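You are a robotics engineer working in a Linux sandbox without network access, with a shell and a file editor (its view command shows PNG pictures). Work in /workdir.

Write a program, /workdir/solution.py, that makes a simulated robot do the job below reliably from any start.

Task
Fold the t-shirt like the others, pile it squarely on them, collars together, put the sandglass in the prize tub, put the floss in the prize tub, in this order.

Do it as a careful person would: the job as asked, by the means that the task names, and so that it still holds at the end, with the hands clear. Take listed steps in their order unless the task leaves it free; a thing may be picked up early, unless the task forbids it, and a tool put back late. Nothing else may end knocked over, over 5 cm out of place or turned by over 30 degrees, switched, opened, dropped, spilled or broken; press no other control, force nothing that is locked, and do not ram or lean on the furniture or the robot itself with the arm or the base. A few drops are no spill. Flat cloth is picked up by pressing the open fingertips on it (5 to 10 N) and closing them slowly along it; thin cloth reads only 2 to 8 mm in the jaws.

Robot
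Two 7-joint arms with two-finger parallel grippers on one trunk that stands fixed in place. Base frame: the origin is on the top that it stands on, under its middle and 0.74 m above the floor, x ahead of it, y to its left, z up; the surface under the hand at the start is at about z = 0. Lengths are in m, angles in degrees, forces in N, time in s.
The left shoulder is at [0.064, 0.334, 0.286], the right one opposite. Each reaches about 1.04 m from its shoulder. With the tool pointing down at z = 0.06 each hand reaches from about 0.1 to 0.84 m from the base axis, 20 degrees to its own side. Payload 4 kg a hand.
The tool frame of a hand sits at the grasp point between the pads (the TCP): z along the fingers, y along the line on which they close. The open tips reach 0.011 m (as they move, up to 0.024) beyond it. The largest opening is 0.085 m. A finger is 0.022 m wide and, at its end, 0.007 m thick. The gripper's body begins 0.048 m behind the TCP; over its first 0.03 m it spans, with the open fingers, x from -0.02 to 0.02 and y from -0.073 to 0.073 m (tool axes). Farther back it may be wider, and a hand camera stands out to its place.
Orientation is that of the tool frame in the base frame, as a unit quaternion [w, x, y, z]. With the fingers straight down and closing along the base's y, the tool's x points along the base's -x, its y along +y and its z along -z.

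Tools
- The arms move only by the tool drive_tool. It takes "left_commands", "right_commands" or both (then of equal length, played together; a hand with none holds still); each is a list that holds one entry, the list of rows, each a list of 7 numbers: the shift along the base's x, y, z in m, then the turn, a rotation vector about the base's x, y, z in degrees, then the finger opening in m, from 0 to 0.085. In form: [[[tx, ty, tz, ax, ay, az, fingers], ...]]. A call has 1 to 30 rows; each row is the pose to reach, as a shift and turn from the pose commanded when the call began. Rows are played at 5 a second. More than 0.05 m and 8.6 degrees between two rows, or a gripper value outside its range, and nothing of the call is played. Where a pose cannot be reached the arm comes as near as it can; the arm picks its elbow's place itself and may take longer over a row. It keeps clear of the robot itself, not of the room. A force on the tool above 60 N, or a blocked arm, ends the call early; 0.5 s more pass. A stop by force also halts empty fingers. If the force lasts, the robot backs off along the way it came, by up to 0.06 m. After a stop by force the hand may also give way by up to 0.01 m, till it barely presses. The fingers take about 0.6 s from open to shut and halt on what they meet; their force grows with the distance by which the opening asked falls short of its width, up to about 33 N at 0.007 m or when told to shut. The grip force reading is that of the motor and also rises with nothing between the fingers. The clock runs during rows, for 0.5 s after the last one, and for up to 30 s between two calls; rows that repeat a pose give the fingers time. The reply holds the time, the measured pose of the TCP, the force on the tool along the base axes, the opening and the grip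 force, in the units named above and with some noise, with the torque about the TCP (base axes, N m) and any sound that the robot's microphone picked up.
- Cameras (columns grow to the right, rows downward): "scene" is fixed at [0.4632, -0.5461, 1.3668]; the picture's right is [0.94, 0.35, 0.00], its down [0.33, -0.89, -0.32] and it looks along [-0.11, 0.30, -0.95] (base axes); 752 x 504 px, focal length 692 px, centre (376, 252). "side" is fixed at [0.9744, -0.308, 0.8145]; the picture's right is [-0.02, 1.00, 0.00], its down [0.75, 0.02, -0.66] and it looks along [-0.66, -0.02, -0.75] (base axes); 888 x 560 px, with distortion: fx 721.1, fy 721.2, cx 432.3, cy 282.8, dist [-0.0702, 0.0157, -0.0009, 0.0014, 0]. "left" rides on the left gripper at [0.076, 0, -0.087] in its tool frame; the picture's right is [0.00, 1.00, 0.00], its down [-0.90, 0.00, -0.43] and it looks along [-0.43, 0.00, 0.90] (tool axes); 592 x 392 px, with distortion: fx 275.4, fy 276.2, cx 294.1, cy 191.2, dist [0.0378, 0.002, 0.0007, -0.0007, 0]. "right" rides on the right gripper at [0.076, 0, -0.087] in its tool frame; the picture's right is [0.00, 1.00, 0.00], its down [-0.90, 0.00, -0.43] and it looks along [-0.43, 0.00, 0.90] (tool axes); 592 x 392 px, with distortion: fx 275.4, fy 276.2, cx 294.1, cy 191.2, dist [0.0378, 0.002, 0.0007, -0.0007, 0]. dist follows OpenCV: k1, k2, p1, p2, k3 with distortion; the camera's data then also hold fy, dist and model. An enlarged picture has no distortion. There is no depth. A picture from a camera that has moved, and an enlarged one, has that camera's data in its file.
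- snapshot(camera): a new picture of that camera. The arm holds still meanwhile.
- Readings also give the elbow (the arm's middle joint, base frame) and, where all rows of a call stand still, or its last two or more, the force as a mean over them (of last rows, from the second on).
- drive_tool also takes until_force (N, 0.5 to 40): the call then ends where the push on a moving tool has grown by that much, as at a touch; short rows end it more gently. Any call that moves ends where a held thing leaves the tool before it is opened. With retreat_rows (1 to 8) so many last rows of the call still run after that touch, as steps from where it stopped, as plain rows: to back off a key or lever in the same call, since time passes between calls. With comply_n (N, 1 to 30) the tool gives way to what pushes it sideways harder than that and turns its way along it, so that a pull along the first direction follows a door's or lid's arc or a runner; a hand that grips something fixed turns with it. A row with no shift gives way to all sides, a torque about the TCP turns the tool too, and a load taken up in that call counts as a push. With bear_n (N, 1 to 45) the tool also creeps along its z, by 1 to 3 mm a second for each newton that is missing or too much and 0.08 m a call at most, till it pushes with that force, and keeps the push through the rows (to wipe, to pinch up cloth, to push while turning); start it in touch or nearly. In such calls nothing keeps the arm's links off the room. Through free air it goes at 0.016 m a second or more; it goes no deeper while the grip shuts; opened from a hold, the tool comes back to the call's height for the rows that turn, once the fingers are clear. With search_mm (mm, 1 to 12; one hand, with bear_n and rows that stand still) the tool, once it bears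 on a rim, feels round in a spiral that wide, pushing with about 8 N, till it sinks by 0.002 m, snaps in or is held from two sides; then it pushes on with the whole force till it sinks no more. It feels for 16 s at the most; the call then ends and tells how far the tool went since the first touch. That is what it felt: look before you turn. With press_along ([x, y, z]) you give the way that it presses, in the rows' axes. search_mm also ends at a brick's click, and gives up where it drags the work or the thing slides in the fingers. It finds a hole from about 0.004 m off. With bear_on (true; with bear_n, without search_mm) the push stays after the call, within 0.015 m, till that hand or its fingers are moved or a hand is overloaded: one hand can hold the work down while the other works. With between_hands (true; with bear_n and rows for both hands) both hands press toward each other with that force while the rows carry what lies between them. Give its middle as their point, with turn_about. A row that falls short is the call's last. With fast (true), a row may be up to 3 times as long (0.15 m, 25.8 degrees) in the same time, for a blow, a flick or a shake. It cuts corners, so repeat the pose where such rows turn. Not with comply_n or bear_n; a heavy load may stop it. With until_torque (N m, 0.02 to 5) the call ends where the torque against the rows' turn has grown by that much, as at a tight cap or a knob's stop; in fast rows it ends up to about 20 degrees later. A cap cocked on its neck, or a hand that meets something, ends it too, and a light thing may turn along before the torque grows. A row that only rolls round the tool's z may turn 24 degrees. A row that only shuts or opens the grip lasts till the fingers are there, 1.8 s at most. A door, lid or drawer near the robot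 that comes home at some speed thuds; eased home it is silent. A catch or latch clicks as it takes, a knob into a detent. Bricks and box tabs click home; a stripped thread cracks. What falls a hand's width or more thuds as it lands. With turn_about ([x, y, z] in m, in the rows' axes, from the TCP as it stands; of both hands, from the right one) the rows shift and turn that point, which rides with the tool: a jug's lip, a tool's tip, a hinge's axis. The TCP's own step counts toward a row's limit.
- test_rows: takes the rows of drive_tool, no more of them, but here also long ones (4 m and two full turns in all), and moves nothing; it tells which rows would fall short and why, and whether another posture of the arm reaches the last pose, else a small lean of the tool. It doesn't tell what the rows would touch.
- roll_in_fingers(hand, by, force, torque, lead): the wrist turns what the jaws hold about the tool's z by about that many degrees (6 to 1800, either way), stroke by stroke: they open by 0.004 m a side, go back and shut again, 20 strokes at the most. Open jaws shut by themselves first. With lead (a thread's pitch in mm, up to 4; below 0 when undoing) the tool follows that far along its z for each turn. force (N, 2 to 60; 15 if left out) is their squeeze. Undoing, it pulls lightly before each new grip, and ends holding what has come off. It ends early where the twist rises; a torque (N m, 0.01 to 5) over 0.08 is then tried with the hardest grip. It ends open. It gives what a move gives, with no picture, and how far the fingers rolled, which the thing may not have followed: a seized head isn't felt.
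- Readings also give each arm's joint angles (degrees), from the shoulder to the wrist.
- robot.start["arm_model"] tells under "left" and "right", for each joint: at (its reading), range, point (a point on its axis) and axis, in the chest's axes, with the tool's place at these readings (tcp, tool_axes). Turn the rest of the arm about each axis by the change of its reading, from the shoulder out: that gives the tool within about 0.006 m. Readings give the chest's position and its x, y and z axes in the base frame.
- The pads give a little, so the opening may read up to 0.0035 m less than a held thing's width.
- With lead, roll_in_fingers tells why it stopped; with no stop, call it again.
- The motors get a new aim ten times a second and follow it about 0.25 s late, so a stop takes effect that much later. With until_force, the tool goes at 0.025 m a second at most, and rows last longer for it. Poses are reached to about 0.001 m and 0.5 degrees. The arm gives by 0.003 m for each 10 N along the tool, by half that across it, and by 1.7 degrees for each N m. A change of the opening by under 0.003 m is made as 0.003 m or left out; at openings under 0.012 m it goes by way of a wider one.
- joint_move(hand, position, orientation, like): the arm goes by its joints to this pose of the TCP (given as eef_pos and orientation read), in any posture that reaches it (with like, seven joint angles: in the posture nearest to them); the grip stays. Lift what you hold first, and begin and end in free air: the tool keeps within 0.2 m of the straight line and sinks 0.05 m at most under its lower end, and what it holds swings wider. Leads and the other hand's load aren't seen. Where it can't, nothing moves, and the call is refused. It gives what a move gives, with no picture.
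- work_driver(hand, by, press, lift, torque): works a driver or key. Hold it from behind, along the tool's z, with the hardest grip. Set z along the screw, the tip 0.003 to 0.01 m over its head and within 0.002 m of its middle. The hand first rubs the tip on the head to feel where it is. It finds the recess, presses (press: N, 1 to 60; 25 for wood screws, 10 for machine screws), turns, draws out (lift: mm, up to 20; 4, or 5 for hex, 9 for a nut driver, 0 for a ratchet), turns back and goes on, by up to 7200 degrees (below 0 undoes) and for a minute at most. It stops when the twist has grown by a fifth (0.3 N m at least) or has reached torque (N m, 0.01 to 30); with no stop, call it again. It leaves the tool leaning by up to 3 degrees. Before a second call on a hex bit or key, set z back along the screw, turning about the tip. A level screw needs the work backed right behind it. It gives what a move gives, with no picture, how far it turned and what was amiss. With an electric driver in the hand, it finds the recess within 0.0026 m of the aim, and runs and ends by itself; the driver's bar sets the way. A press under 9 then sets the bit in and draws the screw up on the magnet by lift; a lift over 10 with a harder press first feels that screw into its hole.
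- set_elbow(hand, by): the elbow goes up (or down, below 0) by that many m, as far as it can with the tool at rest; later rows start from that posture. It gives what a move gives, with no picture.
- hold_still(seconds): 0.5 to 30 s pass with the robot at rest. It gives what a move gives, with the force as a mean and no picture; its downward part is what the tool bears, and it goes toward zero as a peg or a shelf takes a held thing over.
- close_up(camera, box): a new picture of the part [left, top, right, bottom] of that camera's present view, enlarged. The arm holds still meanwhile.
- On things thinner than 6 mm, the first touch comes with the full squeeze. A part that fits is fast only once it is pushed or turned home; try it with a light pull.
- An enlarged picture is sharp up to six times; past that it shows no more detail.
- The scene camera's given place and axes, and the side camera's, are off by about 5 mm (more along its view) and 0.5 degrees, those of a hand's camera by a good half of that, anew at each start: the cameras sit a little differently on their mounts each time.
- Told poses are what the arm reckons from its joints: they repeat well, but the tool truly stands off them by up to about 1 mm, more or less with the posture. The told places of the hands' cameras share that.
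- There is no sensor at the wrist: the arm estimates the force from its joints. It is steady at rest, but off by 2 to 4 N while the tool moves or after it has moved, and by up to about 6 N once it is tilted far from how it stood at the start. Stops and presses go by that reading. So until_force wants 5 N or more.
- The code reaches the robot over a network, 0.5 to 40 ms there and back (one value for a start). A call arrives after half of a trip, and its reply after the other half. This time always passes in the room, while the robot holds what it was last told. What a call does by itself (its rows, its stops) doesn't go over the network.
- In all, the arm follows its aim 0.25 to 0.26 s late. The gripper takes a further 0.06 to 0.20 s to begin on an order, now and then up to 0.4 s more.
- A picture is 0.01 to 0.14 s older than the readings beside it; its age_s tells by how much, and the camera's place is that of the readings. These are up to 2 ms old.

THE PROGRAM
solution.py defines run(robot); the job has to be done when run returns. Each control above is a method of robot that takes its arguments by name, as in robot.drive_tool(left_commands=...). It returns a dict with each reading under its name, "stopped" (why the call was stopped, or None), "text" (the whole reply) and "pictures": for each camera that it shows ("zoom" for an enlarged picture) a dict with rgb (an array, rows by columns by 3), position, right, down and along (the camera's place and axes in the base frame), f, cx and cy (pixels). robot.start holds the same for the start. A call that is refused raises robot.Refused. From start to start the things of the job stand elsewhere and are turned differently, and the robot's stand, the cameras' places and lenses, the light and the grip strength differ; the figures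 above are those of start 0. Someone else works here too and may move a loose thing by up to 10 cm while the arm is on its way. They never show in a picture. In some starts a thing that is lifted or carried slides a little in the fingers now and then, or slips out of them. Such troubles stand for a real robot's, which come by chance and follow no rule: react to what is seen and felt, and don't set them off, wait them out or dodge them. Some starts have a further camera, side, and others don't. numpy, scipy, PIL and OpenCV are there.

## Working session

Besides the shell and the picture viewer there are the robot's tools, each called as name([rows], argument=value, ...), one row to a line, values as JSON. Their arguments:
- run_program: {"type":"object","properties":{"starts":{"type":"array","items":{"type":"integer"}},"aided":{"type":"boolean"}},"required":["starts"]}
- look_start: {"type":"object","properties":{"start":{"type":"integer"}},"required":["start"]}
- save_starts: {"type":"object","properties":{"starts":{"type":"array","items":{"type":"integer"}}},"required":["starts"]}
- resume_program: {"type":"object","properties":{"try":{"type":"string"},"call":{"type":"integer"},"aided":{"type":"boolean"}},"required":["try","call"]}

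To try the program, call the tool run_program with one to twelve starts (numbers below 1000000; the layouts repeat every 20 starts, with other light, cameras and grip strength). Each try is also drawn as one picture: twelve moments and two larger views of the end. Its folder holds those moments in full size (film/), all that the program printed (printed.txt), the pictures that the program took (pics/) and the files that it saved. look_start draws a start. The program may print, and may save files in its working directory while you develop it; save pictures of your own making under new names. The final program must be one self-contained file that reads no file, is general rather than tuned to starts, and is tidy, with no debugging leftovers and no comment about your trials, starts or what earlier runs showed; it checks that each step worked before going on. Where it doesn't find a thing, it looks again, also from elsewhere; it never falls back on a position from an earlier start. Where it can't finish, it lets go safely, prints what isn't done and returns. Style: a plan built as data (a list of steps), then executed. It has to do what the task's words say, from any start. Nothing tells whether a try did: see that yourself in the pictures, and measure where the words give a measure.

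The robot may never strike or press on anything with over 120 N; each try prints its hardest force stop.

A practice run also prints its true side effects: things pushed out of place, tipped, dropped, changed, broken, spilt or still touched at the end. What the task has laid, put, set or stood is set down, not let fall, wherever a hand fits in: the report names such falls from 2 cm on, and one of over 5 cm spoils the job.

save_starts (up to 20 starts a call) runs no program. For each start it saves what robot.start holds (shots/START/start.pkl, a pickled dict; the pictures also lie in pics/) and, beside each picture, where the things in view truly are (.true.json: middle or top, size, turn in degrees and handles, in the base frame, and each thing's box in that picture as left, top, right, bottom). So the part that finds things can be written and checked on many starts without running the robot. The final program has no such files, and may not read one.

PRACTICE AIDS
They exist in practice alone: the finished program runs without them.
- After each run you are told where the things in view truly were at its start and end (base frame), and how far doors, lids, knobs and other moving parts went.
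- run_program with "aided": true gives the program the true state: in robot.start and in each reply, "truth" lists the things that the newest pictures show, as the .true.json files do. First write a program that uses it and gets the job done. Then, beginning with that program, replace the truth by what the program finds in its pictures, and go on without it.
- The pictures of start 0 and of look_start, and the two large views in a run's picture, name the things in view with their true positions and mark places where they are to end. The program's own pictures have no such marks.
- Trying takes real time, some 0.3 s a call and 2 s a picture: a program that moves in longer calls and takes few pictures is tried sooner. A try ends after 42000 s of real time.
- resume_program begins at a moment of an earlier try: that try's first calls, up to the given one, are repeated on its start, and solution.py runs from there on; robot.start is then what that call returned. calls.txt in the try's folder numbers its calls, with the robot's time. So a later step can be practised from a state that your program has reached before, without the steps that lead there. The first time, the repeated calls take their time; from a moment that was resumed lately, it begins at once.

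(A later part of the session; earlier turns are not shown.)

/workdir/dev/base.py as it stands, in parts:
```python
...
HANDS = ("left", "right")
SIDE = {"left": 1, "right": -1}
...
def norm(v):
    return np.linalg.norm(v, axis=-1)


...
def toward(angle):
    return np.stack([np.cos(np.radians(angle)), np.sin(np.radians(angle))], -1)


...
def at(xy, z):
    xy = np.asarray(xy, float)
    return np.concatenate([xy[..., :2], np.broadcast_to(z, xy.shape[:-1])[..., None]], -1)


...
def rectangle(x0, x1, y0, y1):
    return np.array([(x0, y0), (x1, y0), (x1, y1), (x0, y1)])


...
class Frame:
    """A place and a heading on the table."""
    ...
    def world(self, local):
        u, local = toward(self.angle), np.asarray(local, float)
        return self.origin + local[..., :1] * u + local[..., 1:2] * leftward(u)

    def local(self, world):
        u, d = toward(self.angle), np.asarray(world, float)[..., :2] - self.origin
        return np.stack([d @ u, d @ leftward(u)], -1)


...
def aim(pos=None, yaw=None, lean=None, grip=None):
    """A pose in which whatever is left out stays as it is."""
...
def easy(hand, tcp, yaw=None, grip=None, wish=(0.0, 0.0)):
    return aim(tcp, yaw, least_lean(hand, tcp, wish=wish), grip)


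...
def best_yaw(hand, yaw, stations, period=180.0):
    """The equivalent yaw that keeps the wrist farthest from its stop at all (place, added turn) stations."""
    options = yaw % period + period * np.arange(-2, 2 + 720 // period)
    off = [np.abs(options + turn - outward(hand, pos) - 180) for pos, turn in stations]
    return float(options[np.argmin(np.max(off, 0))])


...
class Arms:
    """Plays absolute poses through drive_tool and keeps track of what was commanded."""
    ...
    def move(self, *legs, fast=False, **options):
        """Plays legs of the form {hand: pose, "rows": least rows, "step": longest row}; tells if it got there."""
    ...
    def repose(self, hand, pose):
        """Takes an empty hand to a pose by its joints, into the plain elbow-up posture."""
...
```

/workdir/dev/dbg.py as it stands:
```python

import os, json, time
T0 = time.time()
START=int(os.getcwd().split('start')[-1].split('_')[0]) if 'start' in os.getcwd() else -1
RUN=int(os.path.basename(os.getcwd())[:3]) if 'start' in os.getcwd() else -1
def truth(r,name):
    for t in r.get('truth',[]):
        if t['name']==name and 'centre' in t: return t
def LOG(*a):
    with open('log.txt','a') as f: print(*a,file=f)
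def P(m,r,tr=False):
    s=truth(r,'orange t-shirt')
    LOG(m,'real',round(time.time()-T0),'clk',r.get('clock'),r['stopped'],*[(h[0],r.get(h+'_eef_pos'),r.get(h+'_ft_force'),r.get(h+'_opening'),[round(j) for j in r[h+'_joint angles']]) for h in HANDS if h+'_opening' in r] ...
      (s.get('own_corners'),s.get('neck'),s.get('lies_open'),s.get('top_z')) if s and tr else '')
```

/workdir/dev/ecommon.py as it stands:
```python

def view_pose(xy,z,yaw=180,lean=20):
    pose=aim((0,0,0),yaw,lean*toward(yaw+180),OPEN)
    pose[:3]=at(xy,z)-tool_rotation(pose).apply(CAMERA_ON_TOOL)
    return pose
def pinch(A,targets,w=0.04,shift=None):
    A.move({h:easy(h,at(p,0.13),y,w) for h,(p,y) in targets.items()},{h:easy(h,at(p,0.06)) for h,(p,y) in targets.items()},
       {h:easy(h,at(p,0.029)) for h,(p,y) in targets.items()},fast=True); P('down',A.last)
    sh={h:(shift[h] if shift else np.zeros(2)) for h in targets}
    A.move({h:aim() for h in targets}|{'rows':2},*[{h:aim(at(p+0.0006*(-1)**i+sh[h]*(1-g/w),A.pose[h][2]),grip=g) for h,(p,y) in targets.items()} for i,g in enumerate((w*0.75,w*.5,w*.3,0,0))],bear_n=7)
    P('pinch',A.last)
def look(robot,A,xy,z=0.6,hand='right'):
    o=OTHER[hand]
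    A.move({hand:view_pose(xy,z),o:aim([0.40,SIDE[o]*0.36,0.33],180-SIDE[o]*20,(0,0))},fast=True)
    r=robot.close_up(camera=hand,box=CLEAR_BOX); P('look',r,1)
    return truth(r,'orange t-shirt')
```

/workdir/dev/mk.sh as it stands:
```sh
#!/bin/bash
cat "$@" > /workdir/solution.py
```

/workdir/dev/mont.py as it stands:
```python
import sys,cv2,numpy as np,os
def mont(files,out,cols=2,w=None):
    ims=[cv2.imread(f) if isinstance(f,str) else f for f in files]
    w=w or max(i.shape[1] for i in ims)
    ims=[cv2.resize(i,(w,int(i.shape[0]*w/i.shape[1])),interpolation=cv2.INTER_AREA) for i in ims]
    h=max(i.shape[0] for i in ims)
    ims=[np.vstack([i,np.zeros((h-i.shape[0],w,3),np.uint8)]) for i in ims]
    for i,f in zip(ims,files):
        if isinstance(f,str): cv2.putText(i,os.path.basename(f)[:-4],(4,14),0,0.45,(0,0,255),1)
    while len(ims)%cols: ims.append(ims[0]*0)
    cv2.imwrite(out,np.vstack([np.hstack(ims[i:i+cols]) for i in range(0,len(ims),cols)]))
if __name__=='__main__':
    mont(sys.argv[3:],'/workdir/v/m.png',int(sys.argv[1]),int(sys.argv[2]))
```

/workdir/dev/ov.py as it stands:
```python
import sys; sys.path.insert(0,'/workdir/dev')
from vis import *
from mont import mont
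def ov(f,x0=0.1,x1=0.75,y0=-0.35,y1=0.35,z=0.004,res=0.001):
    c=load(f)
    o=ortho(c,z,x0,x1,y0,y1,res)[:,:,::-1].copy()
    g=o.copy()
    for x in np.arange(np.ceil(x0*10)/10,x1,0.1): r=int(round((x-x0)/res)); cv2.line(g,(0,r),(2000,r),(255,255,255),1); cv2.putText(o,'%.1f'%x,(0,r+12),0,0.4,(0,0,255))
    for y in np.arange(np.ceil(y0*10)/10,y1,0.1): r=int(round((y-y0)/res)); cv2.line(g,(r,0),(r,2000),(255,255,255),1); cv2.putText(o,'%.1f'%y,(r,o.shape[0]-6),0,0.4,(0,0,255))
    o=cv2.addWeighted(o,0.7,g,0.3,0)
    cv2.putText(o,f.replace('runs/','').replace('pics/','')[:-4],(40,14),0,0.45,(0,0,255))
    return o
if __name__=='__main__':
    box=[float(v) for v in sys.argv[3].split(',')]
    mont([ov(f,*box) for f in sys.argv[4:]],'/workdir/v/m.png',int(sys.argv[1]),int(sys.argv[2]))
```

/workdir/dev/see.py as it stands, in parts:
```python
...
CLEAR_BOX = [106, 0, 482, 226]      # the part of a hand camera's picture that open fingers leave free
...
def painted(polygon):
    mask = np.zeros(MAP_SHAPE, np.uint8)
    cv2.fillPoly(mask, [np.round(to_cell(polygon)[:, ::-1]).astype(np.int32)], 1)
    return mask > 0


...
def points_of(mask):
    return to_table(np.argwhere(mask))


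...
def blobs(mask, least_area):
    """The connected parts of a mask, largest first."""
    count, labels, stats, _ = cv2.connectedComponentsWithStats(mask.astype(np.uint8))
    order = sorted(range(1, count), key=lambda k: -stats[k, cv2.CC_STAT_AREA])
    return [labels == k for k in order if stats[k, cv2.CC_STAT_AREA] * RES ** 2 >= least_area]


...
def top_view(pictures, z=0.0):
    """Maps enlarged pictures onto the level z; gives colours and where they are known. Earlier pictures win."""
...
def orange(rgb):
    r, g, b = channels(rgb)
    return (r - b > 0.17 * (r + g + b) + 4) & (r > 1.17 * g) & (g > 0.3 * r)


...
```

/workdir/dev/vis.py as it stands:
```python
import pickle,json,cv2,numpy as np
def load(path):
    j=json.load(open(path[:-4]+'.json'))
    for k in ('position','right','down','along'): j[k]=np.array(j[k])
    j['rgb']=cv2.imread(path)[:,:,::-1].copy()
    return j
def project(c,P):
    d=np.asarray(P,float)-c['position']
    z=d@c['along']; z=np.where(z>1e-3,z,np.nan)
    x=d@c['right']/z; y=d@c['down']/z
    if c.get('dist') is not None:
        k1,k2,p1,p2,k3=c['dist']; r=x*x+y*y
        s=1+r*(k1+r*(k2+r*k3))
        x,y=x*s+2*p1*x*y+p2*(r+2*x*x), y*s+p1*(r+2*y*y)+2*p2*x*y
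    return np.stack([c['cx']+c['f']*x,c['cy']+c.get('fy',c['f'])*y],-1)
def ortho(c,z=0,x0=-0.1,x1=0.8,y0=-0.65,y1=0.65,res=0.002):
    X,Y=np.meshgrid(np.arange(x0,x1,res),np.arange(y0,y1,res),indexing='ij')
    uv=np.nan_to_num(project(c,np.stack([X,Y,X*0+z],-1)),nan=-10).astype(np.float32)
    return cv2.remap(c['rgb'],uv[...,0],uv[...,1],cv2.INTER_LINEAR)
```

resume_program(try="008_start8", call=25, aided=true)

```text
start 8: the program ran to its end; ended at 82 s after 18 calls; force stops 0; side effects: none; picture: runs/009_start8/film.png
truly, at the start (base frame, m): orange t-shirt middle [0.473, -0.011, 0.032], its own corners (two of the hem, then the upper outer ends) [[0.394, -0.015, 0.001], [0.466, -0.007, 0.001], [0.522, -0.109, 0.001], [0.418, 0.066, 0.001]], the middle of its top edge [0.557, -0.033, 0.005], 20% lying open; sandglass middle [0.595, -0.368, 0.041], turned 50.0 degrees; prize tub top [0.437, -0.35, 0.006], turned 99.0 degrees; floss middle [0.635, -0.321, 0.027], turned 50.0 degrees; prize tub middle [0.437, -0.35, 0.019], turned 99.0 degrees; white gift tray middle [0.617, -0.342, 0.006], turned 50.0 degrees
truly, at the end (base frame, m): orange t-shirt middle [0.452, -0.003, 0.008], its own corners (two of the hem, then the upper outer ends) [[0.234, -0.044, 0.017], [0.242, 0.067, 0.027], [0.535, 0.054, 0.017], [0.567, -0.054, 0.018]], the middle of its top edge [0.65, -0.009, 0.004], 52% lying open; sandglass middle [0.595, -0.368, 0.041], turned 50.0 degrees; prize tub top [0.437, -0.35, 0.006], turned 99.0 degrees; floss middle [0.635, -0.321, 0.027], turned 50.0 degrees; folded orange t-shirt middle [0.505, 0.397, 0.041], turned 85.0 degrees; folded orange t-shirt middle [0.507, 0.398, 0.02], turned 82.0 degrees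; white pile board middle [0.508, 0.394, 0.005], turned 84.0 degrees; locker six door middle [0.244, 0.778, 0.367], turned to 0.0 degrees (shut 0.0, open 88.0)
truly, parts that move: locker six door turns from 0 (shut) to 88 (open) degrees: 0 at the start, 0 to 0 on the way, 0 at the end
```

```bash
cd /workdir; cat runs/009_start8/log.txt; ls runs/009_start8/pics; python3 dev/ov.py 2 600 0.15,0.7,-0.3,0.3 runs/009_start8/pics/*zoom.png; cp v/m.png v/a.png; python3 - <<'E'
import cv2,glob,numpy as np
a=cv2.imread('/workdir/v/a.png')
s=[cv2.resize(cv2.imread(f)[200:500,330:730],(400,300)) for f in sorted(glob.glob('/workdir/runs/009_start8/pics/*side.png'))[-3:]]
cv2.imwrite('/workdir/v/m.png',np.vstack([a,np.hstack(s)]))
E
```

```text
{'left': 179.0, 'right': 179.0}
down real 127 clk 60.1 None ('l', [0.2516, -0.1477, 0.0297], [-0.1, 0.0, -1.1], 0.0395, [68, 47, 1, 92, -1, 41, -67]) ('r', [0.5581, -0.1823, 0.0295], [2.0, -0.2, 1.6], 0.0407, [33, 49, 28, 92, -29, 47, 6]) 
pinch real 148 clk 62.0 None ('l', [0.2527, -0.1289, 0.027], [-1.8, -2.7, 6.2], 0.0034, [67, 45, 0, 96, -1, 38, -66]) ('r', [0.56, -0.1626, 0.0287], [3.5, -3.0, 7.1], 0.0034, [35, 50, 28, 90, -29, 48, 4]) 
over real 169 clk 64.0 None ('l', [0.2526, -0.0514, 0.0347], [-1.2, 1.3, 2.2], 0.0034, [64, 39, 1, 110, 0, 32, -62]) ('r', [0.5594, -0.0276, 0.0353], [1.1, -0.5, 3.4], 0.0034, [46, 56, 30, 76, -29, 56, -13]) 
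up real 187 clk 66.4 None ('l', [0.253, -0.0514, 0.1154], [-0.1, -0.1, 0.0], 0.0255, [64, 30, 1, 106, 0, 45, -62]) ('r', [0.5597, -0.0286, 0.1151], [2.6, -0.6, -0.3], 0.0255, [47, 49, 31, 72, -25, 65, -15]) 
look real 190 clk None None ([[0.235, -0.049, 0.017], [0.231, 0.151, 0.009], [0.524, 0.165, 0.006], [0.568, -0.055, 0.018]], [0.65, -0.01, 0.003], 0.71, 0.032)
{'right': 179.0, 'left': 179.0}
down real 201 clk 73.3 None ('l', [0.5398, 0.1705, 0.0284], [-0.7, 0.5, 4.5], 0.0304, [26, 46, 13, 94, -14, 41, -6]) ('r', [0.2552, 0.136, 0.0263], [1.8, -0.1, 2.6], 0.03, [83, 48, 25, 94, -27, 44, -46]) 
pinch real 223 clk 75.3 None ('l', [0.5398, 0.1571, 0.0289], [-1.7, 0.9, 8.0], 0.0042, [28, 47, 13, 93, -13, 42, -8]) ('r', [0.2551, 0.1229, 0.0268], [-0.2, 3.0, 7.5], 0.003, [82, 47, 24, 98, -27, 42, -44]) 
over real 246 clk 77.2 None ('l', [0.5355, 0.0153, 0.035], [-0.7, 1.6, 1.4], 0.003, [40, 52, 13, 79, -14, 51, -23]) ('r', [0.255, 0.0574, 0.0338], [2.4, -0.3, 1.8], 0.003, [79, 41, 23, 109, -26, 36, -40]) 
up real 261 clk 79.4 None ('l', [0.5357, 0.0152, 0.115], [0.1, 1.3, -0.1], 0.0251, [41, 46, 14, 75, -12, 61, -24]) ('r', [0.2547, 0.0576, 0.1157], [1.4, -1.1, 0.2], 0.0251, [83, 32, 28, 106, -20, 48, -45]) 
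look real 263 clk None None ([[0.234, -0.044, 0.017], [0.242, 0.067, 0.027], [0.535, 0.054, 0.017], [0.567, -0.054, 0.018]], [0.65, -0.009, 0.004], 0.52, 0.035)
042_side.json
042_side.png
046_zoom.json
046_zoom.png
052_side.json
052_side.png
056_zoom.json
056_zoom.png
057_side.json
057_side.png
```

View /workdir/v/m.png

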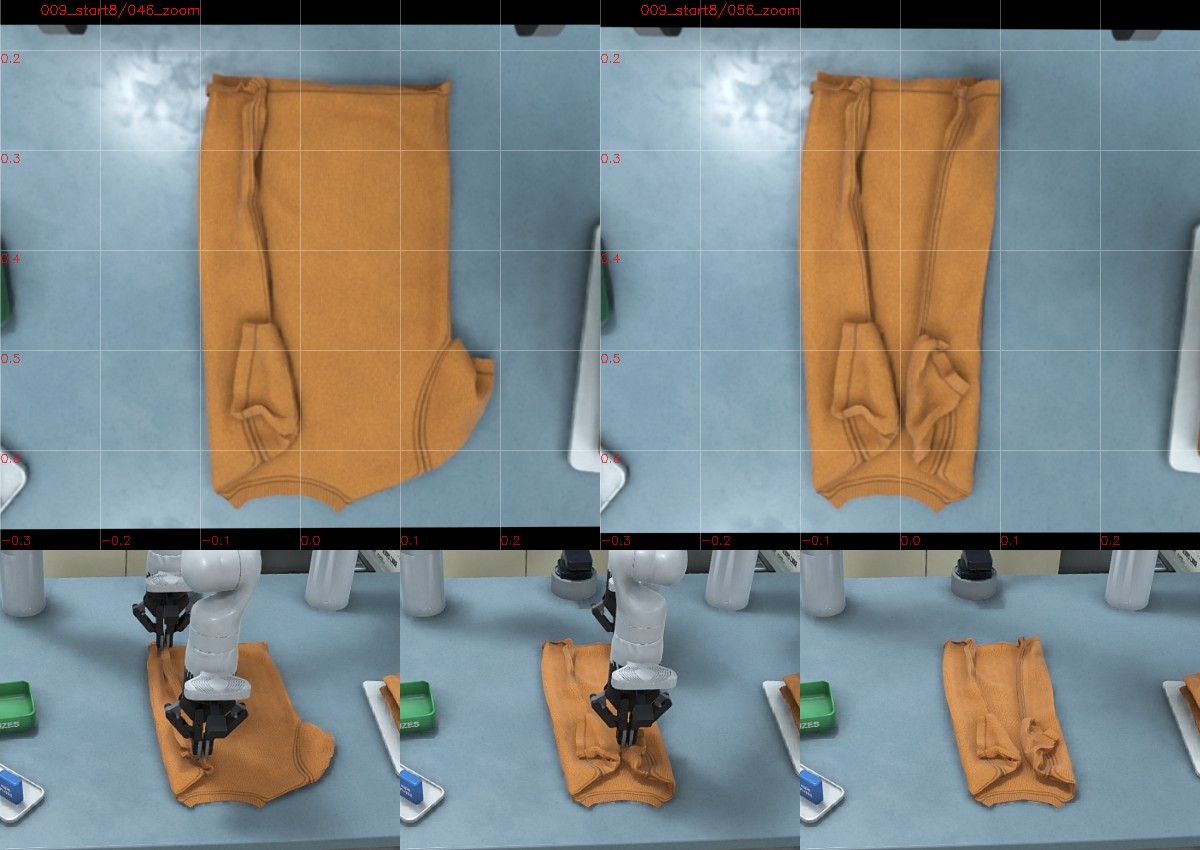

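```bash
cd /workdir; cat > dev/e8.py <<'E'
def fold(robot,A,F,pts,ends,inward,yaws,w=0.04,inner=0.028,zend=0.04):
    g={h:F.world(p)+inward*(inner-w/2) for h,p in pts.items()}
    end={h:F.world(p)+inward*(-inner) for h,p in ends.items()}
    yaw={h:best_yaw(h,yaws[h],[(g[h],0),(end[h],0)],360) for h in pts}; LOG(yaw)
    A.move({h:easy(h,at(g[h],0.2),yaw[h],w) for h in pts},fast=True)
    pinch(A,{h:(g[h],yaw[h]) for h in pts},w,{h:inward*w/2 for h in pts})
    s={h:A.pose[h][:2].copy() for h in pts}
    legs=[]
    for t in np.radians(np.arange(15,181,15)):
        legs.append({h:easy(h,at((s[h]+end[h])/2+(s[h]-end[h])/2*np.cos(t),0.03+(zend-0.03)*t/np.pi+0.75*np.sin(t)*norm(s[h]-end[h])/2)) for h in pts})
    A.move(*legs,{h:aim() for h in pts},fast=True); P('over',A.last)
    robot.snapshot(camera='side')
    A.move({h:aim(grip=0.025) for h in pts},{h:easy(h,at(end[h],0.14)) for h in pts},fast=True); P('up',A.last)
def run(robot):
    A=Arms(robot); LOG('begin',time.time())
    F=Frame(np.array([0.232,0.0]),-1.2); u=toward(F.angle)
    if RUN%2==0:
        fold(robot,A,F,{'left':(0.412,0.062),'right':(0.412,-0.062)},{'left':(0.005,0.062),'right':(0.005,-0.062)},-u,{'left':270,'right':90})
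        d=-1
    else:
        fold(robot,A,F,{'left':(0.0,0.062),'right':(0.0,-0.062)},{'left':(0.41,0.062),'right':(0.41,-0.062)},u,{'left':270,'right':90})
        d=1
    look(robot,A,(0.34,0.0))
    pic=robot.close_up(camera='right',box=CLEAR_BOX)['pictures']['zoom']
    robot.snapshot(camera='side')
    rgb,seen=top_view([pic],0.015)
    m=orange(rgb)&painted(F.world(rectangle(-0.05,0.5,-0.15,0.15)))
    loc=F.local(points_of(blobs(m,0.005)[0])); mid=loc[np.abs(loc[:,1])<0.03]
    a=mid[:,0].max() if d<0 else mid[:,0].min(); LOG('edge',a,loc.min(0),loc.max(0))
    w=0.05; inner=0.035
    g=F.world((a+d*(inner-w/2),(loc[:,1].min()+loc[:,1].max())/2))
    A.move({'right':aim([0.35,-0.33,0.33]),'left':easy('left',at(g,0.2),90+F.angle,w)},fast=True)
    pinch(A,{'left':(g,90+F.angle)},w,{'left':d*u*w/2})
    Pl=Frame(np.array([0.505,0.397]),-5.0)
    h='left'
    A.move({h:easy(h,at(g+d*u*0.07,0.15))},{h:easy(h,at(g+d*u*0.1,0.33)),'step':0.06},{h:easy(h,at(Pl.world((-0.14,0)),0.33),85),'step':0.06},{h:aim(),'rows':2},fast=True); P('hang',A.last)
    robot.snapshot(camera='side')
    A.move({h:easy(h,at(Pl.world((-0.13,0)),0.275))},{h:easy(h,at(Pl.world((0.03,0)),0.14)),'step':0.03},{h:easy(h,at(Pl.world((0.08,0)),0.088)),'step':0.03},{h:aim()}); P('laid',A.last)
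    robot.snapshot(camera='side')
    A.move({h:aim(grip=0.03)},{h:easy(h,at(Pl.world((0.08,0)),0.2))},fast=True)
    look(robot,A,Pl.origin-(0.08,0),0.5,'left')
    robot.snapshot(camera='side')
    LOG('end',time.time())
E
dev/mk.sh dev/base.py dev/see.py dev/dbg.py dev/ecommon.py dev/e8.py; python3 -c "import solution"; tail -2 runs/009_start8/calls.txt
```

```text
42 81.2 s snapshot
43 82.3 s hold_still
```

resume_program(try="009_start8", call=43, aided=true)

```text
start 8: the program ran to its end; ended at 118 s after 21 calls; force stops 0; side effects: none; picture: runs/010_start8/film.png
truly, at the start (base frame, m): orange t-shirt middle [0.473, -0.011, 0.032], its own corners (two of the hem, then the upper outer ends) [[0.394, -0.015, 0.001], [0.466, -0.007, 0.001], [0.522, -0.109, 0.001], [0.418, 0.066, 0.001]], the middle of its top edge [0.557, -0.033, 0.005], 20% lying open; sandglass middle [0.595, -0.368, 0.041], turned 50.0 degrees; prize tub top [0.437, -0.35, 0.006], turned 99.0 degrees; floss middle [0.635, -0.321, 0.027], turned 50.0 degrees; prize tub middle [0.437, -0.35, 0.019], turned 99.0 degrees; white gift tray middle [0.617, -0.342, 0.006], turned 50.0 degrees
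truly, at the end (base frame, m): orange t-shirt middle [0.504, 0.404, 0.069], its own corners (two of the hem, then the upper outer ends) [[0.375, 0.368, 0.053], [0.408, 0.432, 0.074], [0.509, 0.467, 0.066], [0.501, 0.369, 0.058]], the middle of its top edge [0.41, 0.433, 0.081], 23% lying open; sandglass middle [0.595, -0.368, 0.041], turned 50.0 degrees; prize tub top [0.437, -0.35, 0.006], turned 99.0 degrees; floss middle [0.635, -0.321, 0.027], turned 50.0 degrees; prize tub middle [0.437, -0.35, 0.019], turned 99.0 degrees; folded orange t-shirt middle [0.505, 0.397, 0.041], turned 85.0 degrees; white gift tray middle [0.617, -0.342, 0.006], turned 50.0 degrees; folded orange t-shirt middle [0.507, 0.398, 0.02], turned 82.0 degrees; white pile board middle [0.508, 0.394, 0.005], turned 84.0 degrees; locker six door middle [0.244, 0.778, 0.367], turned to 0.0 degrees (shut 0.0, open 88.0)
truly, parts that move: locker six door turns from 0 (shut) to 88 (open) degrees: 0 at the start, 0 to 0 on the way, 0 at the end
```

resume_program(try="009_start8", call=43, aided=true)

```text
start 8: the program ran to its end; ended at 115 s after 21 calls; force stops 0; side effects: none; picture: runs/011_start8/film.png
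truly, at the start (base frame, m): orange t-shirt middle [0.473, -0.011, 0.032], its own corners (two of the hem, then the upper outer ends) [[0.394, -0.015, 0.001], [0.466, -0.007, 0.001], [0.522, -0.109, 0.001], [0.418, 0.066, 0.001]], the middle of its top edge [0.557, -0.033, 0.005], 20% lying open; sandglass middle [0.595, -0.368, 0.041], turned 50.0 degrees; prize tub top [0.437, -0.35, 0.006], turned 99.0 degrees; floss middle [0.635, -0.321, 0.027], turned 50.0 degrees; prize tub middle [0.437, -0.35, 0.019], turned 99.0 degrees; white gift tray middle [0.617, -0.342, 0.006], turned 50.0 degrees
truly, at the end (base frame, m): orange t-shirt middle [0.484, 0.403, 0.072], its own corners (two of the hem, then the upper outer ends) [[0.434, 0.339, 0.053], [0.437, 0.475, 0.058], [0.378, 0.486, 0.061], [0.438, 0.338, 0.091]], the middle of its top edge [0.433, 0.411, 0.053], 27% lying open; sandglass middle [0.595, -0.368, 0.041], turned 50.0 degrees; prize tub top [0.437, -0.35, 0.006], turned 99.0 degrees; floss middle [0.635, -0.321, 0.027], turned 50.0 degrees; prize tub middle [0.437, -0.35, 0.019], turned 99.0 degrees; folded orange t-shirt middle [0.505, 0.397, 0.041], turned 85.0 degrees; white gift tray middle [0.617, -0.342, 0.006], turned 50.0 degrees; folded orange t-shirt middle [0.507, 0.398, 0.02], turned 82.0 degrees; white pile board middle [0.508, 0.394, 0.005], turned 84.0 degrees; locker six door middle [0.244, 0.778, 0.367], turned to 0.0 degrees (shut 0.0, open 88.0)
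truly, parts that move: locker six door turns from 0 (shut) to 88 (open) degrees: 0 at the start, 0 to 0 on the way, 0 at the end
```

```bash
cd /workdir; cat runs/01[01]_start8/log.txt | cut -c1-260; python3 - <<'E'
import cv2,glob,numpy as np,sys
sys.path.insert(0,'dev')
from ov import ov
rows=[]
for r in ('010','011'):
    z=sorted(glob.glob(f'/workdir/runs/{r}_start8/pics/*zoom.png'))
    a=ov(z[0],0.2,0.7,-0.17,0.17,0.015); b=ov(z[-1],0.3,0.7,0.23,0.57,0.07)
    s=[cv2.imread(f) for f in sorted(glob.glob(f'/workdir/runs/{r}_start8/pics/*side.png'))[-4:]]
    s=[s[0][200:500,400:680]]+[i[120:500,588:888] for i in s[1:]]
    rows.append(np.hstack([cv2.resize(i,(300,400)) for i in [a,s[0]]+s[1:]+[b]]))
cv2.imwrite('/workdir/v/m.png',np.vstack(rows))
E
```

```text
begin 1798848112.4111903
{'left': 270.0, 'right': 90.0}
down real 158 clk 87.9 None ('l', [0.6377, 0.0538, 0.0296], [-1.6, 1.0, 0.4], 0.0403, [43, 66, 45, 60, -43, 69, -92]) ('r', [0.635, -0.0703, 0.0297], [2.7, 0.9, -0.4], 0.0395, [43, 65, 46, 63, -44, 68, -90]) 
pinch real 187 clk 90.4 None ('l', [0.6211, 0.0545, 0.0285], [-1.3, -1.0, 5.1], 0.0034, [45, 64, 44, 65, -43, 66, -91]) ('r', [0.6183, -0.0696, 0.0277], [0.3, -0.2, 11.3], 0.0034, [45, 63, 45, 68, -45, 65, -88]) 
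over real 224 clk 93.6 None ('l', [0.2632, 0.0615, 0.0365], [-0.8, 0.5, 6.1], 0.0034, [82, 38, 41, 128, -49, 32, -93]) ('r', [0.2608, -0.0623, 0.0354], [2.4, 0.5, 4.9], 0.003, [84, 39, 43, 128, -51, 33, -91]) 
up real 258 clk 96.1 None ('l', [0.2635, 0.061, 0.1338], [-0.8, 0.2, -1.5], 0.0255, [95, 26, 56, 123, -30, 46, -110]) ('r', [0.2612, -0.0625, 0.1337], [1.9, -0.1, -1.8], 0.0251, [96, 27, 59, 123, -32, 48, -108]) 
look real 266 clk None None ([[0.237, -0.031, 0.019], [0.245, 0.06, 0.019], [0.343, 0.068, 0.014], [0.356, -0.034, 0.004]], [0.266, 0.001, 0.031], 0.26, 0.05)
edge 0.20106062947786071 [-0.00049171 -0.09559107] [0.20106063 0.10185743]
down real 273 clk 103.7 None ('l', [0.4209, -0.0021, 0.0268], [-1.6, 0.8, 7.8], 0.0509, [40, 45, -3, 97, 3, 38, 47]) ('r', [0.3476, -0.328, 0.3233], [3.1, -1.7, -0.8], 0.0847, [92, -40, 42, 122, 43, 79, -59]) 
pinch real 303 clk 106.3 None ('l', [0.398, -0.0015, 0.03], [0.3, 1.0, 8.2], 0.0046, [42, 43, -3, 101, 3, 35, 45]) ('r', [0.3476, -0.328, 0.3234], [3.1, -1.7, -0.7], 0.0847, [92, -40, 42, 122, 43, 79, -59]) 
hang real 354 clk 110.1 None ('l', [0.3628, 0.4111, 0.3254], [-0.8, -0.2, -1.1], 0.0046, [7, 0, 22, 103, 0, 77, 110]) ('r', [0.3477, -0.3281, 0.3233], [3.1, -1.7, -0.7], 0.0847, [92, -40, 42, 122, 43, 79, -59]) 
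laid real 406 clk 113.3 None ('l', [0.5825, 0.3917, 0.0837], [-1.9, 0.8, 1.7], 0.0046, [6, 44, 20, 88, -17, 52, 116]) ('r', [0.3477, -0.3281, 0.3233], [3.2, -1.7, -0.8], 0.0847, [92, -40, 42, 122, 43, 79, -59]) 
look real 426 clk None None ([[0.375, 0.368, 0.053], [0.408, 0.432, 0.074], [0.509, 0.467, 0.066], [0.501, 0.369, 0.058]], [0.41, 0.433, 0.081], 0.23, 0.098)
end 1798848392.8469732
begin 1798848415.7108238
{'left': 270.0, 'right': 90.0}
down real 12 clk 87.9 None ('l', [0.2416, 0.062, 0.0296], [-0.5, 0.8, 0.7], 0.0403, [66, 33, 14, 130, -24, 19, -122]) ('r', [0.2389, -0.0613, 0.0298], [2.0, -0.1, -0.3], 0.0395, [77, 35, 28, 131, -43, 23, -104]) 
pinch real 36 clk 90.4 None ('l', [0.2616, 0.0613, 0.0288], [-2.5, -1.0, 9.0], 0.0034, [64, 34, 14, 128, -23, 20, -120]) ('r', [0.2595, -0.0608, 0.0285], [-0.3, -1.5, 9.1], 0.0042, [74, 36, 28, 128, -42, 25, -102]) 
over real 66 clk 93.5 None ('l', [0.6162, 0.0549, 0.0375], [-1.2, 0.6, 1.1], 0.0034, [36, 58, 21, 65, -21, 60, -104]) ('r', [0.614, -0.07, 0.0383], [2.3, 0.8, 3.1], 0.0042, [42, 60, 36, 68, -35, 63, -94]) 
up real 85 clk 95.8 None ('l', [0.6162, 0.0549, 0.1349], [-0.4, 1.2, -1.2], 0.0243, [36, 52, 23, 60, -19, 72, -105]) ('r', [0.6131, -0.0703, 0.1359], [2.6, 1.0, 0.2], 0.0251, [42, 52, 38, 64, -31, 73, -97]) 
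look real 88 clk None None ([[0.649, -0.042, 0.009], [0.648, 0.058, 0.018], [0.538, 0.055, 0.014], [0.568, -0.054, 0.01]], [0.645, -0.011, 0.002], 0.26, 0.045)
edge 0.20643104098220907 [ 0.20640464 -0.09428173] [0.41517578 0.09689126]
down real 96 clk 102.5 None ('l', [0.4497, -0.0025, 0.027], [-1.3, 0.1, 0.3], 0.0509, [8, 66, -63, 91, 64, 65, 4]) ('r', [0.3508, -0.3306, 0.3265], [1.3, -0.2, -1.7], 0.0847, [80, -33, 42, 121, 36, 72, -48]) 
pinch real 117 clk 104.5 None ('l', [0.4745, -0.0046, 0.029], [-2.6, 0.6, 8.2], 0.0049, [8, 67, -63, 87, 63, 66, 8]) ('r', [0.3508, -0.3305, 0.3265], [1.4, -0.2, -1.7], 0.0847, [80, -33, 42, 121, 36, 72, -48]) 
hang real 149 clk 108.3 None ('l', [0.366, 0.4108, 0.3258], [0.3, -0.2, -1.8], 0.0046, [-74, 44, -112, 100, 41, 97, 56]) ('r', [0.3508, -0.3306, 0.3265], [1.8, -0.2, -1.6], 0.0847, [80, -33, 42, 121, 36, 72, -48]) 
laid real 181 clk 111.5 None ('l', [0.5859, 0.3915, 0.0849], [-2.3, 0.5, 3.0], 0.0049, [-40, 69, -77, 85, 68, 80, 55]) ('r', [0.3508, -0.3306, 0.3265], [1.8, -0.2, -1.6], 0.0847, [80, -33, 42, 121, 36, 72, -48]) 
look real 196 clk None None ([[0.434, 0.339, 0.053], [0.437, 0.475, 0.058], [0.378, 0.486, 0.061], [0.438, 0.338, 0.091]], [0.433, 0.411, 0.053], 0.27, 0.119)
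end 1798848612.3794887
```

View /workdir/v/m.png

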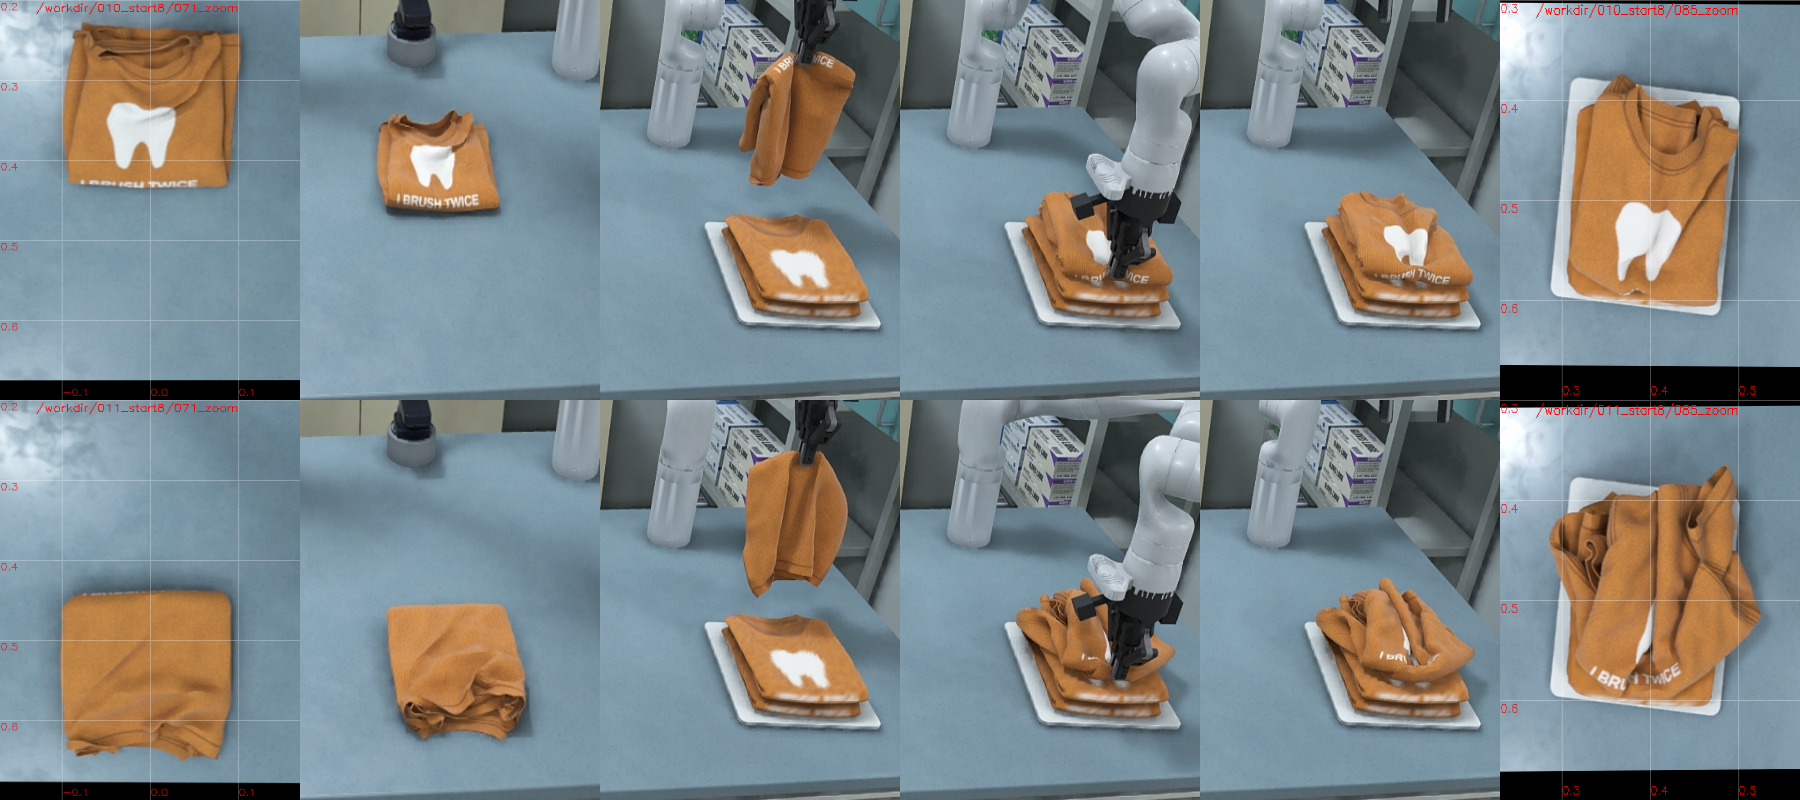

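```bash
cd /workdir; sed -n 43,60p runs/010_start8/calls.txt; cat > dev/e9.py <<'E'
def plain(A,h,pose):
    A.repose(h,pose); P('repose',A.last)
def run(robot):
    A=Arms(robot); LOG('begin',time.time())
    F=Frame(np.array([0.232,0.0]),-1.2); u=toward(F.angle)
    Pl=Frame(np.array([0.505,0.397]),-5.0)
    w=0.045; inner=0.036; half=0.065
    T4=RUN%2==0
    d=1 if T4 else -1
    a=0.0 if T4 else 0.201
    g={h:F.world((a+d*(inner-w/2),SIDE[h]*half+0.002)) for h in HANDS}
    yaw={'left':270+F.angle,'right':90+F.angle}
    plain(A,'left',easy('left',at(g['left']+(0.1,0.15),0.2),yaw['left'],w))
    plain(A,'right',easy('right',at(g['right']+(0.1,-0.15),0.2),yaw['right'],w))
    pinch(A,{h:(g[h],yaw[h]) for h in HANDS},w,{h:d*u*w/2 for h in HANDS})
    def both(Fr,a,z,wish=(0,0),**k): return {h:easy(h,at(Fr.world((a,SIDE[h]*half)),z),SIDE[h]*90+180+Fr.angle,wish=wish) for h in HANDS}|k
    v=toward(Pl.angle)
    if T4:
        A.move(both(F,0.08,0.13,step=0.05),both(F,0.19,0.25,step=0.05),both(F,0.2,0.33,step=0.05),both(Pl,0.13,0.33,step=0.05),{h:aim() for h in HANDS}|{'rows':2},fast=True); P('hang',A.last)
        robot.snapshot(camera='side')
        A.move(both(Pl,0.12,0.27,step=0.03),both(Pl,-0.03,0.14,20*v,step=0.03),both(Pl,-0.09,0.088,35*v,step=0.03),{h:aim() for h in HANDS},fast=True); P('laid',A.last)
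        robot.snapshot(camera='side')
        A.move({h:aim(grip=0.03) for h in HANDS},both(Pl,-0.15,0.18,35*v),fast=True)
    else:
        A.move(both(F,0.12,0.13,step=0.05),both(F,0.08,0.25,step=0.05),both(F,0.1,0.33,step=0.05),both(Pl,-0.14,0.33,step=0.05),{h:aim() for h in HANDS}|{'rows':2},fast=True); P('hang',A.last)
        robot.snapshot(camera='side')
        e=both(Pl,0.085,0.088,step=0.03); e['right'][4:6]=50*toward(40)
        A.move(both(Pl,-0.13,0.275,step=0.03),both(Pl,0.03,0.14,step=0.03),e,{h:aim() for h in HANDS},fast=True); P('laid',A.last)
        robot.snapshot(camera='side')
        A.move({h:aim(grip=0.03) for h in HANDS},{h:aim(A.pose[h][:3]+(0,0,0.1)) for h in HANDS},fast=True)
    A.move({'right':aim([0.45,-0.2,0.3],150,(0,0))},fast=True)
    A.move({'left':view_pose(Pl.origin-(0.05,0),0.45)},fast=True)
    r=robot.close_up(camera='left',box=CLEAR_BOX); P('look',r,1)
    robot.snapshot(camera='side')
    LOG('end',time.time())
E
dev/mk.sh dev/base.py dev/see.py dev/dbg.py dev/ecommon.py dev/e9.py; python3 -c "import solution"
```

```text
43 82.3 s hold_still
44 86.0 s drive_tool
45 87.9 s drive_tool
46 90.4 s drive_tool
47 93.6 s drive_tool
48 93.6 s snapshot
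49 96.1 s drive_tool
50 100.0 s drive_tool
51 100.0 s close_up
52 100.1 s close_up
53 100.1 s snapshot
54 102.6 s drive_tool
55 103.7 s drive_tool
56 106.3 s drive_tool
57 110.1 s drive_tool
58 110.1 s snapshot
59 113.3 s drive_tool
60 113.3 s snapshot
```

resume_program(try="010_start8", call=53, aided=true)

```text
start 8: the program ran to its end; ended at 133 s after 13 calls; force stops 0; side effects: none; picture: runs/012_start8/film.png
truly, at the start (base frame, m): orange t-shirt middle [0.473, -0.011, 0.032], its own corners (two of the hem, then the upper outer ends) [[0.394, -0.015, 0.001], [0.466, -0.007, 0.001], [0.522, -0.109, 0.001], [0.418, 0.066, 0.001]], the middle of its top edge [0.557, -0.033, 0.005], 20% lying open; sandglass middle [0.595, -0.368, 0.041], turned 50.0 degrees; prize tub top [0.437, -0.35, 0.006], turned 99.0 degrees; floss middle [0.635, -0.321, 0.027], turned 50.0 degrees; prize tub middle [0.437, -0.35, 0.019], turned 99.0 degrees; white gift tray middle [0.617, -0.342, 0.006], turned 50.0 degrees
truly, at the end (base frame, m): orange t-shirt middle [0.52, 0.404, 0.064], its own corners (two of the hem, then the upper outer ends) [[0.415, 0.371, 0.062], [0.427, 0.465, 0.064], [0.529, 0.469, 0.065], [0.546, 0.365, 0.058]], the middle of its top edge [0.408, 0.396, 0.059], 28% lying open; sandglass middle [0.595, -0.368, 0.041], turned 50.0 degrees; prize tub top [0.437, -0.35, 0.006], turned 99.0 degrees; floss middle [0.635, -0.321, 0.027], turned 50.0 degrees; folded orange t-shirt middle [0.503, 0.397, 0.041], turned 85.0 degrees; prize tub middle [0.437, -0.35, 0.019], turned 99.0 degrees; folded orange t-shirt middle [0.505, 0.399, 0.02], turned 82.0 degrees; white pile board middle [0.508, 0.394, 0.005],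 turned 84.0 degrees; white gift tray middle [0.617, -0.342, 0.006], turned 50.0 degrees; locker six door middle [0.244, 0.778, 0.367], turned to 0.0 degrees (shut 0.0, open 88.0)
truly, parts that move: locker six door turns from 0 (shut) to 88 (open) degrees: 0 at the start, 0 to 0 on the way, 0 at the end
```

resume_program(try="010_start8", call=53, aided=true)

```text
start 8: the program ran to its end; ended at 131 s after 13 calls; force stops 0; side effects: none; picture: runs/013_start8/film.png
truly, at the start (base frame, m): orange t-shirt middle [0.473, -0.011, 0.032], its own corners (two of the hem, then the upper outer ends) [[0.394, -0.015, 0.001], [0.466, -0.007, 0.001], [0.522, -0.109, 0.001], [0.418, 0.066, 0.001]], the middle of its top edge [0.557, -0.033, 0.005], 20% lying open; sandglass middle [0.595, -0.368, 0.041], turned 50.0 degrees; prize tub top [0.437, -0.35, 0.006], turned 99.0 degrees; floss middle [0.635, -0.321, 0.027], turned 50.0 degrees; prize tub middle [0.437, -0.35, 0.019], turned 99.0 degrees; white gift tray middle [0.617, -0.342, 0.006], turned 50.0 degrees
truly, at the end (base frame, m): orange t-shirt middle [0.519, 0.401, 0.066], its own corners (two of the hem, then the upper outer ends) [[0.408, 0.358, 0.069], [0.404, 0.454, 0.07], [0.505, 0.458, 0.065], [0.537, 0.385, 0.056]], the middle of its top edge [0.418, 0.387, 0.065], 25% lying open; sandglass middle [0.595, -0.368, 0.041], turned 50.0 degrees; prize tub top [0.437, -0.35, 0.006], turned 99.0 degrees; floss middle [0.635, -0.321, 0.027], turned 50.0 degrees; folded orange t-shirt middle [0.508, 0.397, 0.041], turned 85.0 degrees; prize tub middle [0.437, -0.35, 0.019], turned 99.0 degrees; folded orange t-shirt middle [0.51, 0.398, 0.02], turned 82.0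 degrees; white pile board middle [0.508, 0.394, 0.005], turned 84.0 degrees; white gift tray middle [0.617, -0.342, 0.006], turned 50.0 degrees; locker six door middle [0.244, 0.778, 0.367], turned to 0.0 degrees (shut 0.0, open 88.0)
truly, parts that move: locker six door turns from 0 (shut) to 88 (open) degrees: 0 at the start, 0 to 0 on the way, 0 at the end
```

```bash
cd /workdir; cat runs/01[23]_start8/log.txt | cut -c1-260; python3 - <<'E'
import cv2,glob,numpy as np,sys
sys.path.insert(0,'dev')
from ov import ov
rows=[]
for r in ('012','013'):
    z=sorted(glob.glob(f'/workdir/runs/{r}_start8/pics/*zoom.png'))
    b=ov(z[-1],0.34,0.68,0.25,0.55,0.07,0.0007)
    s=[cv2.imread(f) for f in sorted(glob.glob(f'/workdir/runs/{r}_start8/pics/*side.png'))[-3:]]
    s=[i[120:500,558:888] for i in s]
    rows.append(np.hstack([cv2.resize(i,(400,460)) for i in s+[b]]))
cv2.imwrite('/workdir/v/m.png',np.vstack(rows))
E
```

```text
begin 1798848886.3323014
repose real 118 clk 108.0 None ('l', [0.3468, 0.2172, 0.1993], [-1.3, 0.1, -0.9], 0.0255, [7, 9, -16, 119, 3, 52, -113]) ('r', [0.2958, 0.0008, 0.4852], [1.8, -0.9, -1.4], 0.0847, [101, 7, 39, 71, 14, 94, -60]) 
repose real 122 clk 113.0 None ('l', [0.3468, 0.2172, 0.1994], [-1.2, 0.1, -0.9], 0.0255, [7, 9, -16, 119, 3, 52, -113]) ('r', [0.3447, -0.2134, 0.1999], [0.9, -1.1, -0.4], 0.0847, [8, 9, -16, 119, 3, 52, -117]) 
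down real 128 clk 114.8 None ('l', [0.2457, 0.0653, 0.0304], [-3.0, 0.7, 4.0], 0.0456, [47, 33, -10, 129, 17, 18, -160]) ('r', [0.2435, -0.0612, 0.0311], [3.2, 1.2, 7.3], 0.0452, [48, 33, -10, 129, 17, 18, -164]) 
pinch real 156 clk 116.7 None ('l', [0.2685, 0.0644, 0.0324], [-3.2, 0.9, 7.7], 0.0076, [44, 34, -11, 127, 17, 20, -157]) ('r', [0.2656, -0.062, 0.0338], [0.6, 0.4, 8.6], 0.0046, [44, 34, -11, 127, 17, 21, -160]) 
hang real 213 clk 122.0 None ('l', [0.6423, 0.4525, 0.327], [-1.2, 0.3, -1.2], 0.0065, [-14, 42, -5, 40, 3, 97, -75]) ('r', [0.6301, 0.3195, 0.3271], [0.7, -1.4, -0.8], 0.0046, [46, 53, -10, 37, 11, 46, -148]) 
laid real 254 clk 125.5 None ('l', [0.4223, 0.4713, 0.0859], [-2.0, 0.5, -0.3], 0.0065, [-71, 36, -43, 140, -7, -11, -39]) ('r', [0.4106, 0.3392, 0.0864], [3.3, 0.4, -0.3], 0.0046, [82, 71, 24, 36, 13, 67, -175]) 
look real 282 clk None None ([[0.415, 0.371, 0.062], [0.427, 0.465, 0.064], [0.529, 0.469, 0.065], [0.546, 0.365, 0.058]], [0.408, 0.396, 0.059], 0.28, 0.088)
end 1798849055.4057405
begin 1798849076.779162
repose real 4 clk 107.0 None ('l', [0.5202, 0.2133, 0.1991], [-1.0, 0.1, -1.3], 0.0255, [26, 28, 17, 91, -9, 62, -95]) ('r', [0.2958, 0.0007, 0.4852], [1.8, -1.0, -1.5], 0.0847, [101, 7, 39, 71, 14, 94, -60]) 
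repose real 7 clk 111.9 None ('l', [0.5202, 0.2134, 0.1993], [-0.9, 0.2, -1.3], 0.0255, [26, 28, 17, 91, -9, 62, -95]) ('r', [0.5183, -0.2166, 0.2005], [1.3, -0.3, -0.7], 0.0847, [26, 28, 18, 91, -10, 62, -96]) 
down real 12 clk 113.2 None ('l', [0.4209, 0.062, 0.0307], [-0.5, 0.5, 1.9], 0.0456, [44, 41, 12, 106, -14, 34, -112]) ('r', [0.4183, -0.0669, 0.0303], [1.5, -0.2, 2.4], 0.0448, [44, 41, 12, 107, -15, 34, -114]) 
pinch real 39 clk 115.2 None ('l', [0.4011, 0.0619, 0.0323], [1.3, 0.0, 7.0], 0.0072, [46, 40, 12, 110, -15, 31, -113]) ('r', [0.3975, -0.0656, 0.0316], [5.2, -0.1, 6.7], 0.0076, [47, 40, 12, 110, -15, 31, -115]) 
hang real 87 clk 119.5 None ('l', [0.3696, 0.4763, 0.3263], [-0.9, -1.2, -1.2], 0.0068, [24, 6, 55, 99, -4, 78, -54]) ('r', [0.3582, 0.3437, 0.3265], [2.1, 0.1, 0.2], 0.0072, [71, 46, 15, 38, -13, 74, -156]) 
laid real 145 clk 123.2 None ('l', [0.5934, 0.4566, 0.0857], [-2.1, 0.5, 3.7], 0.0068, [8, 50, 39, 83, -33, 60, -47]) ('r', [0.5822, 0.3248, 0.0861], [-0.7, -0.3, 0.7], 0.0068, [67, 62, 23, 70, -40, 2, -120]) 
look real 190 clk None None ([[0.408, 0.358, 0.069], [0.404, 0.454, 0.07], [0.505, 0.458, 0.065], [0.537, 0.385, 0.056]], [0.418, 0.387, 0.065], 0.25, 0.092)
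end 1798849267.3485956
```

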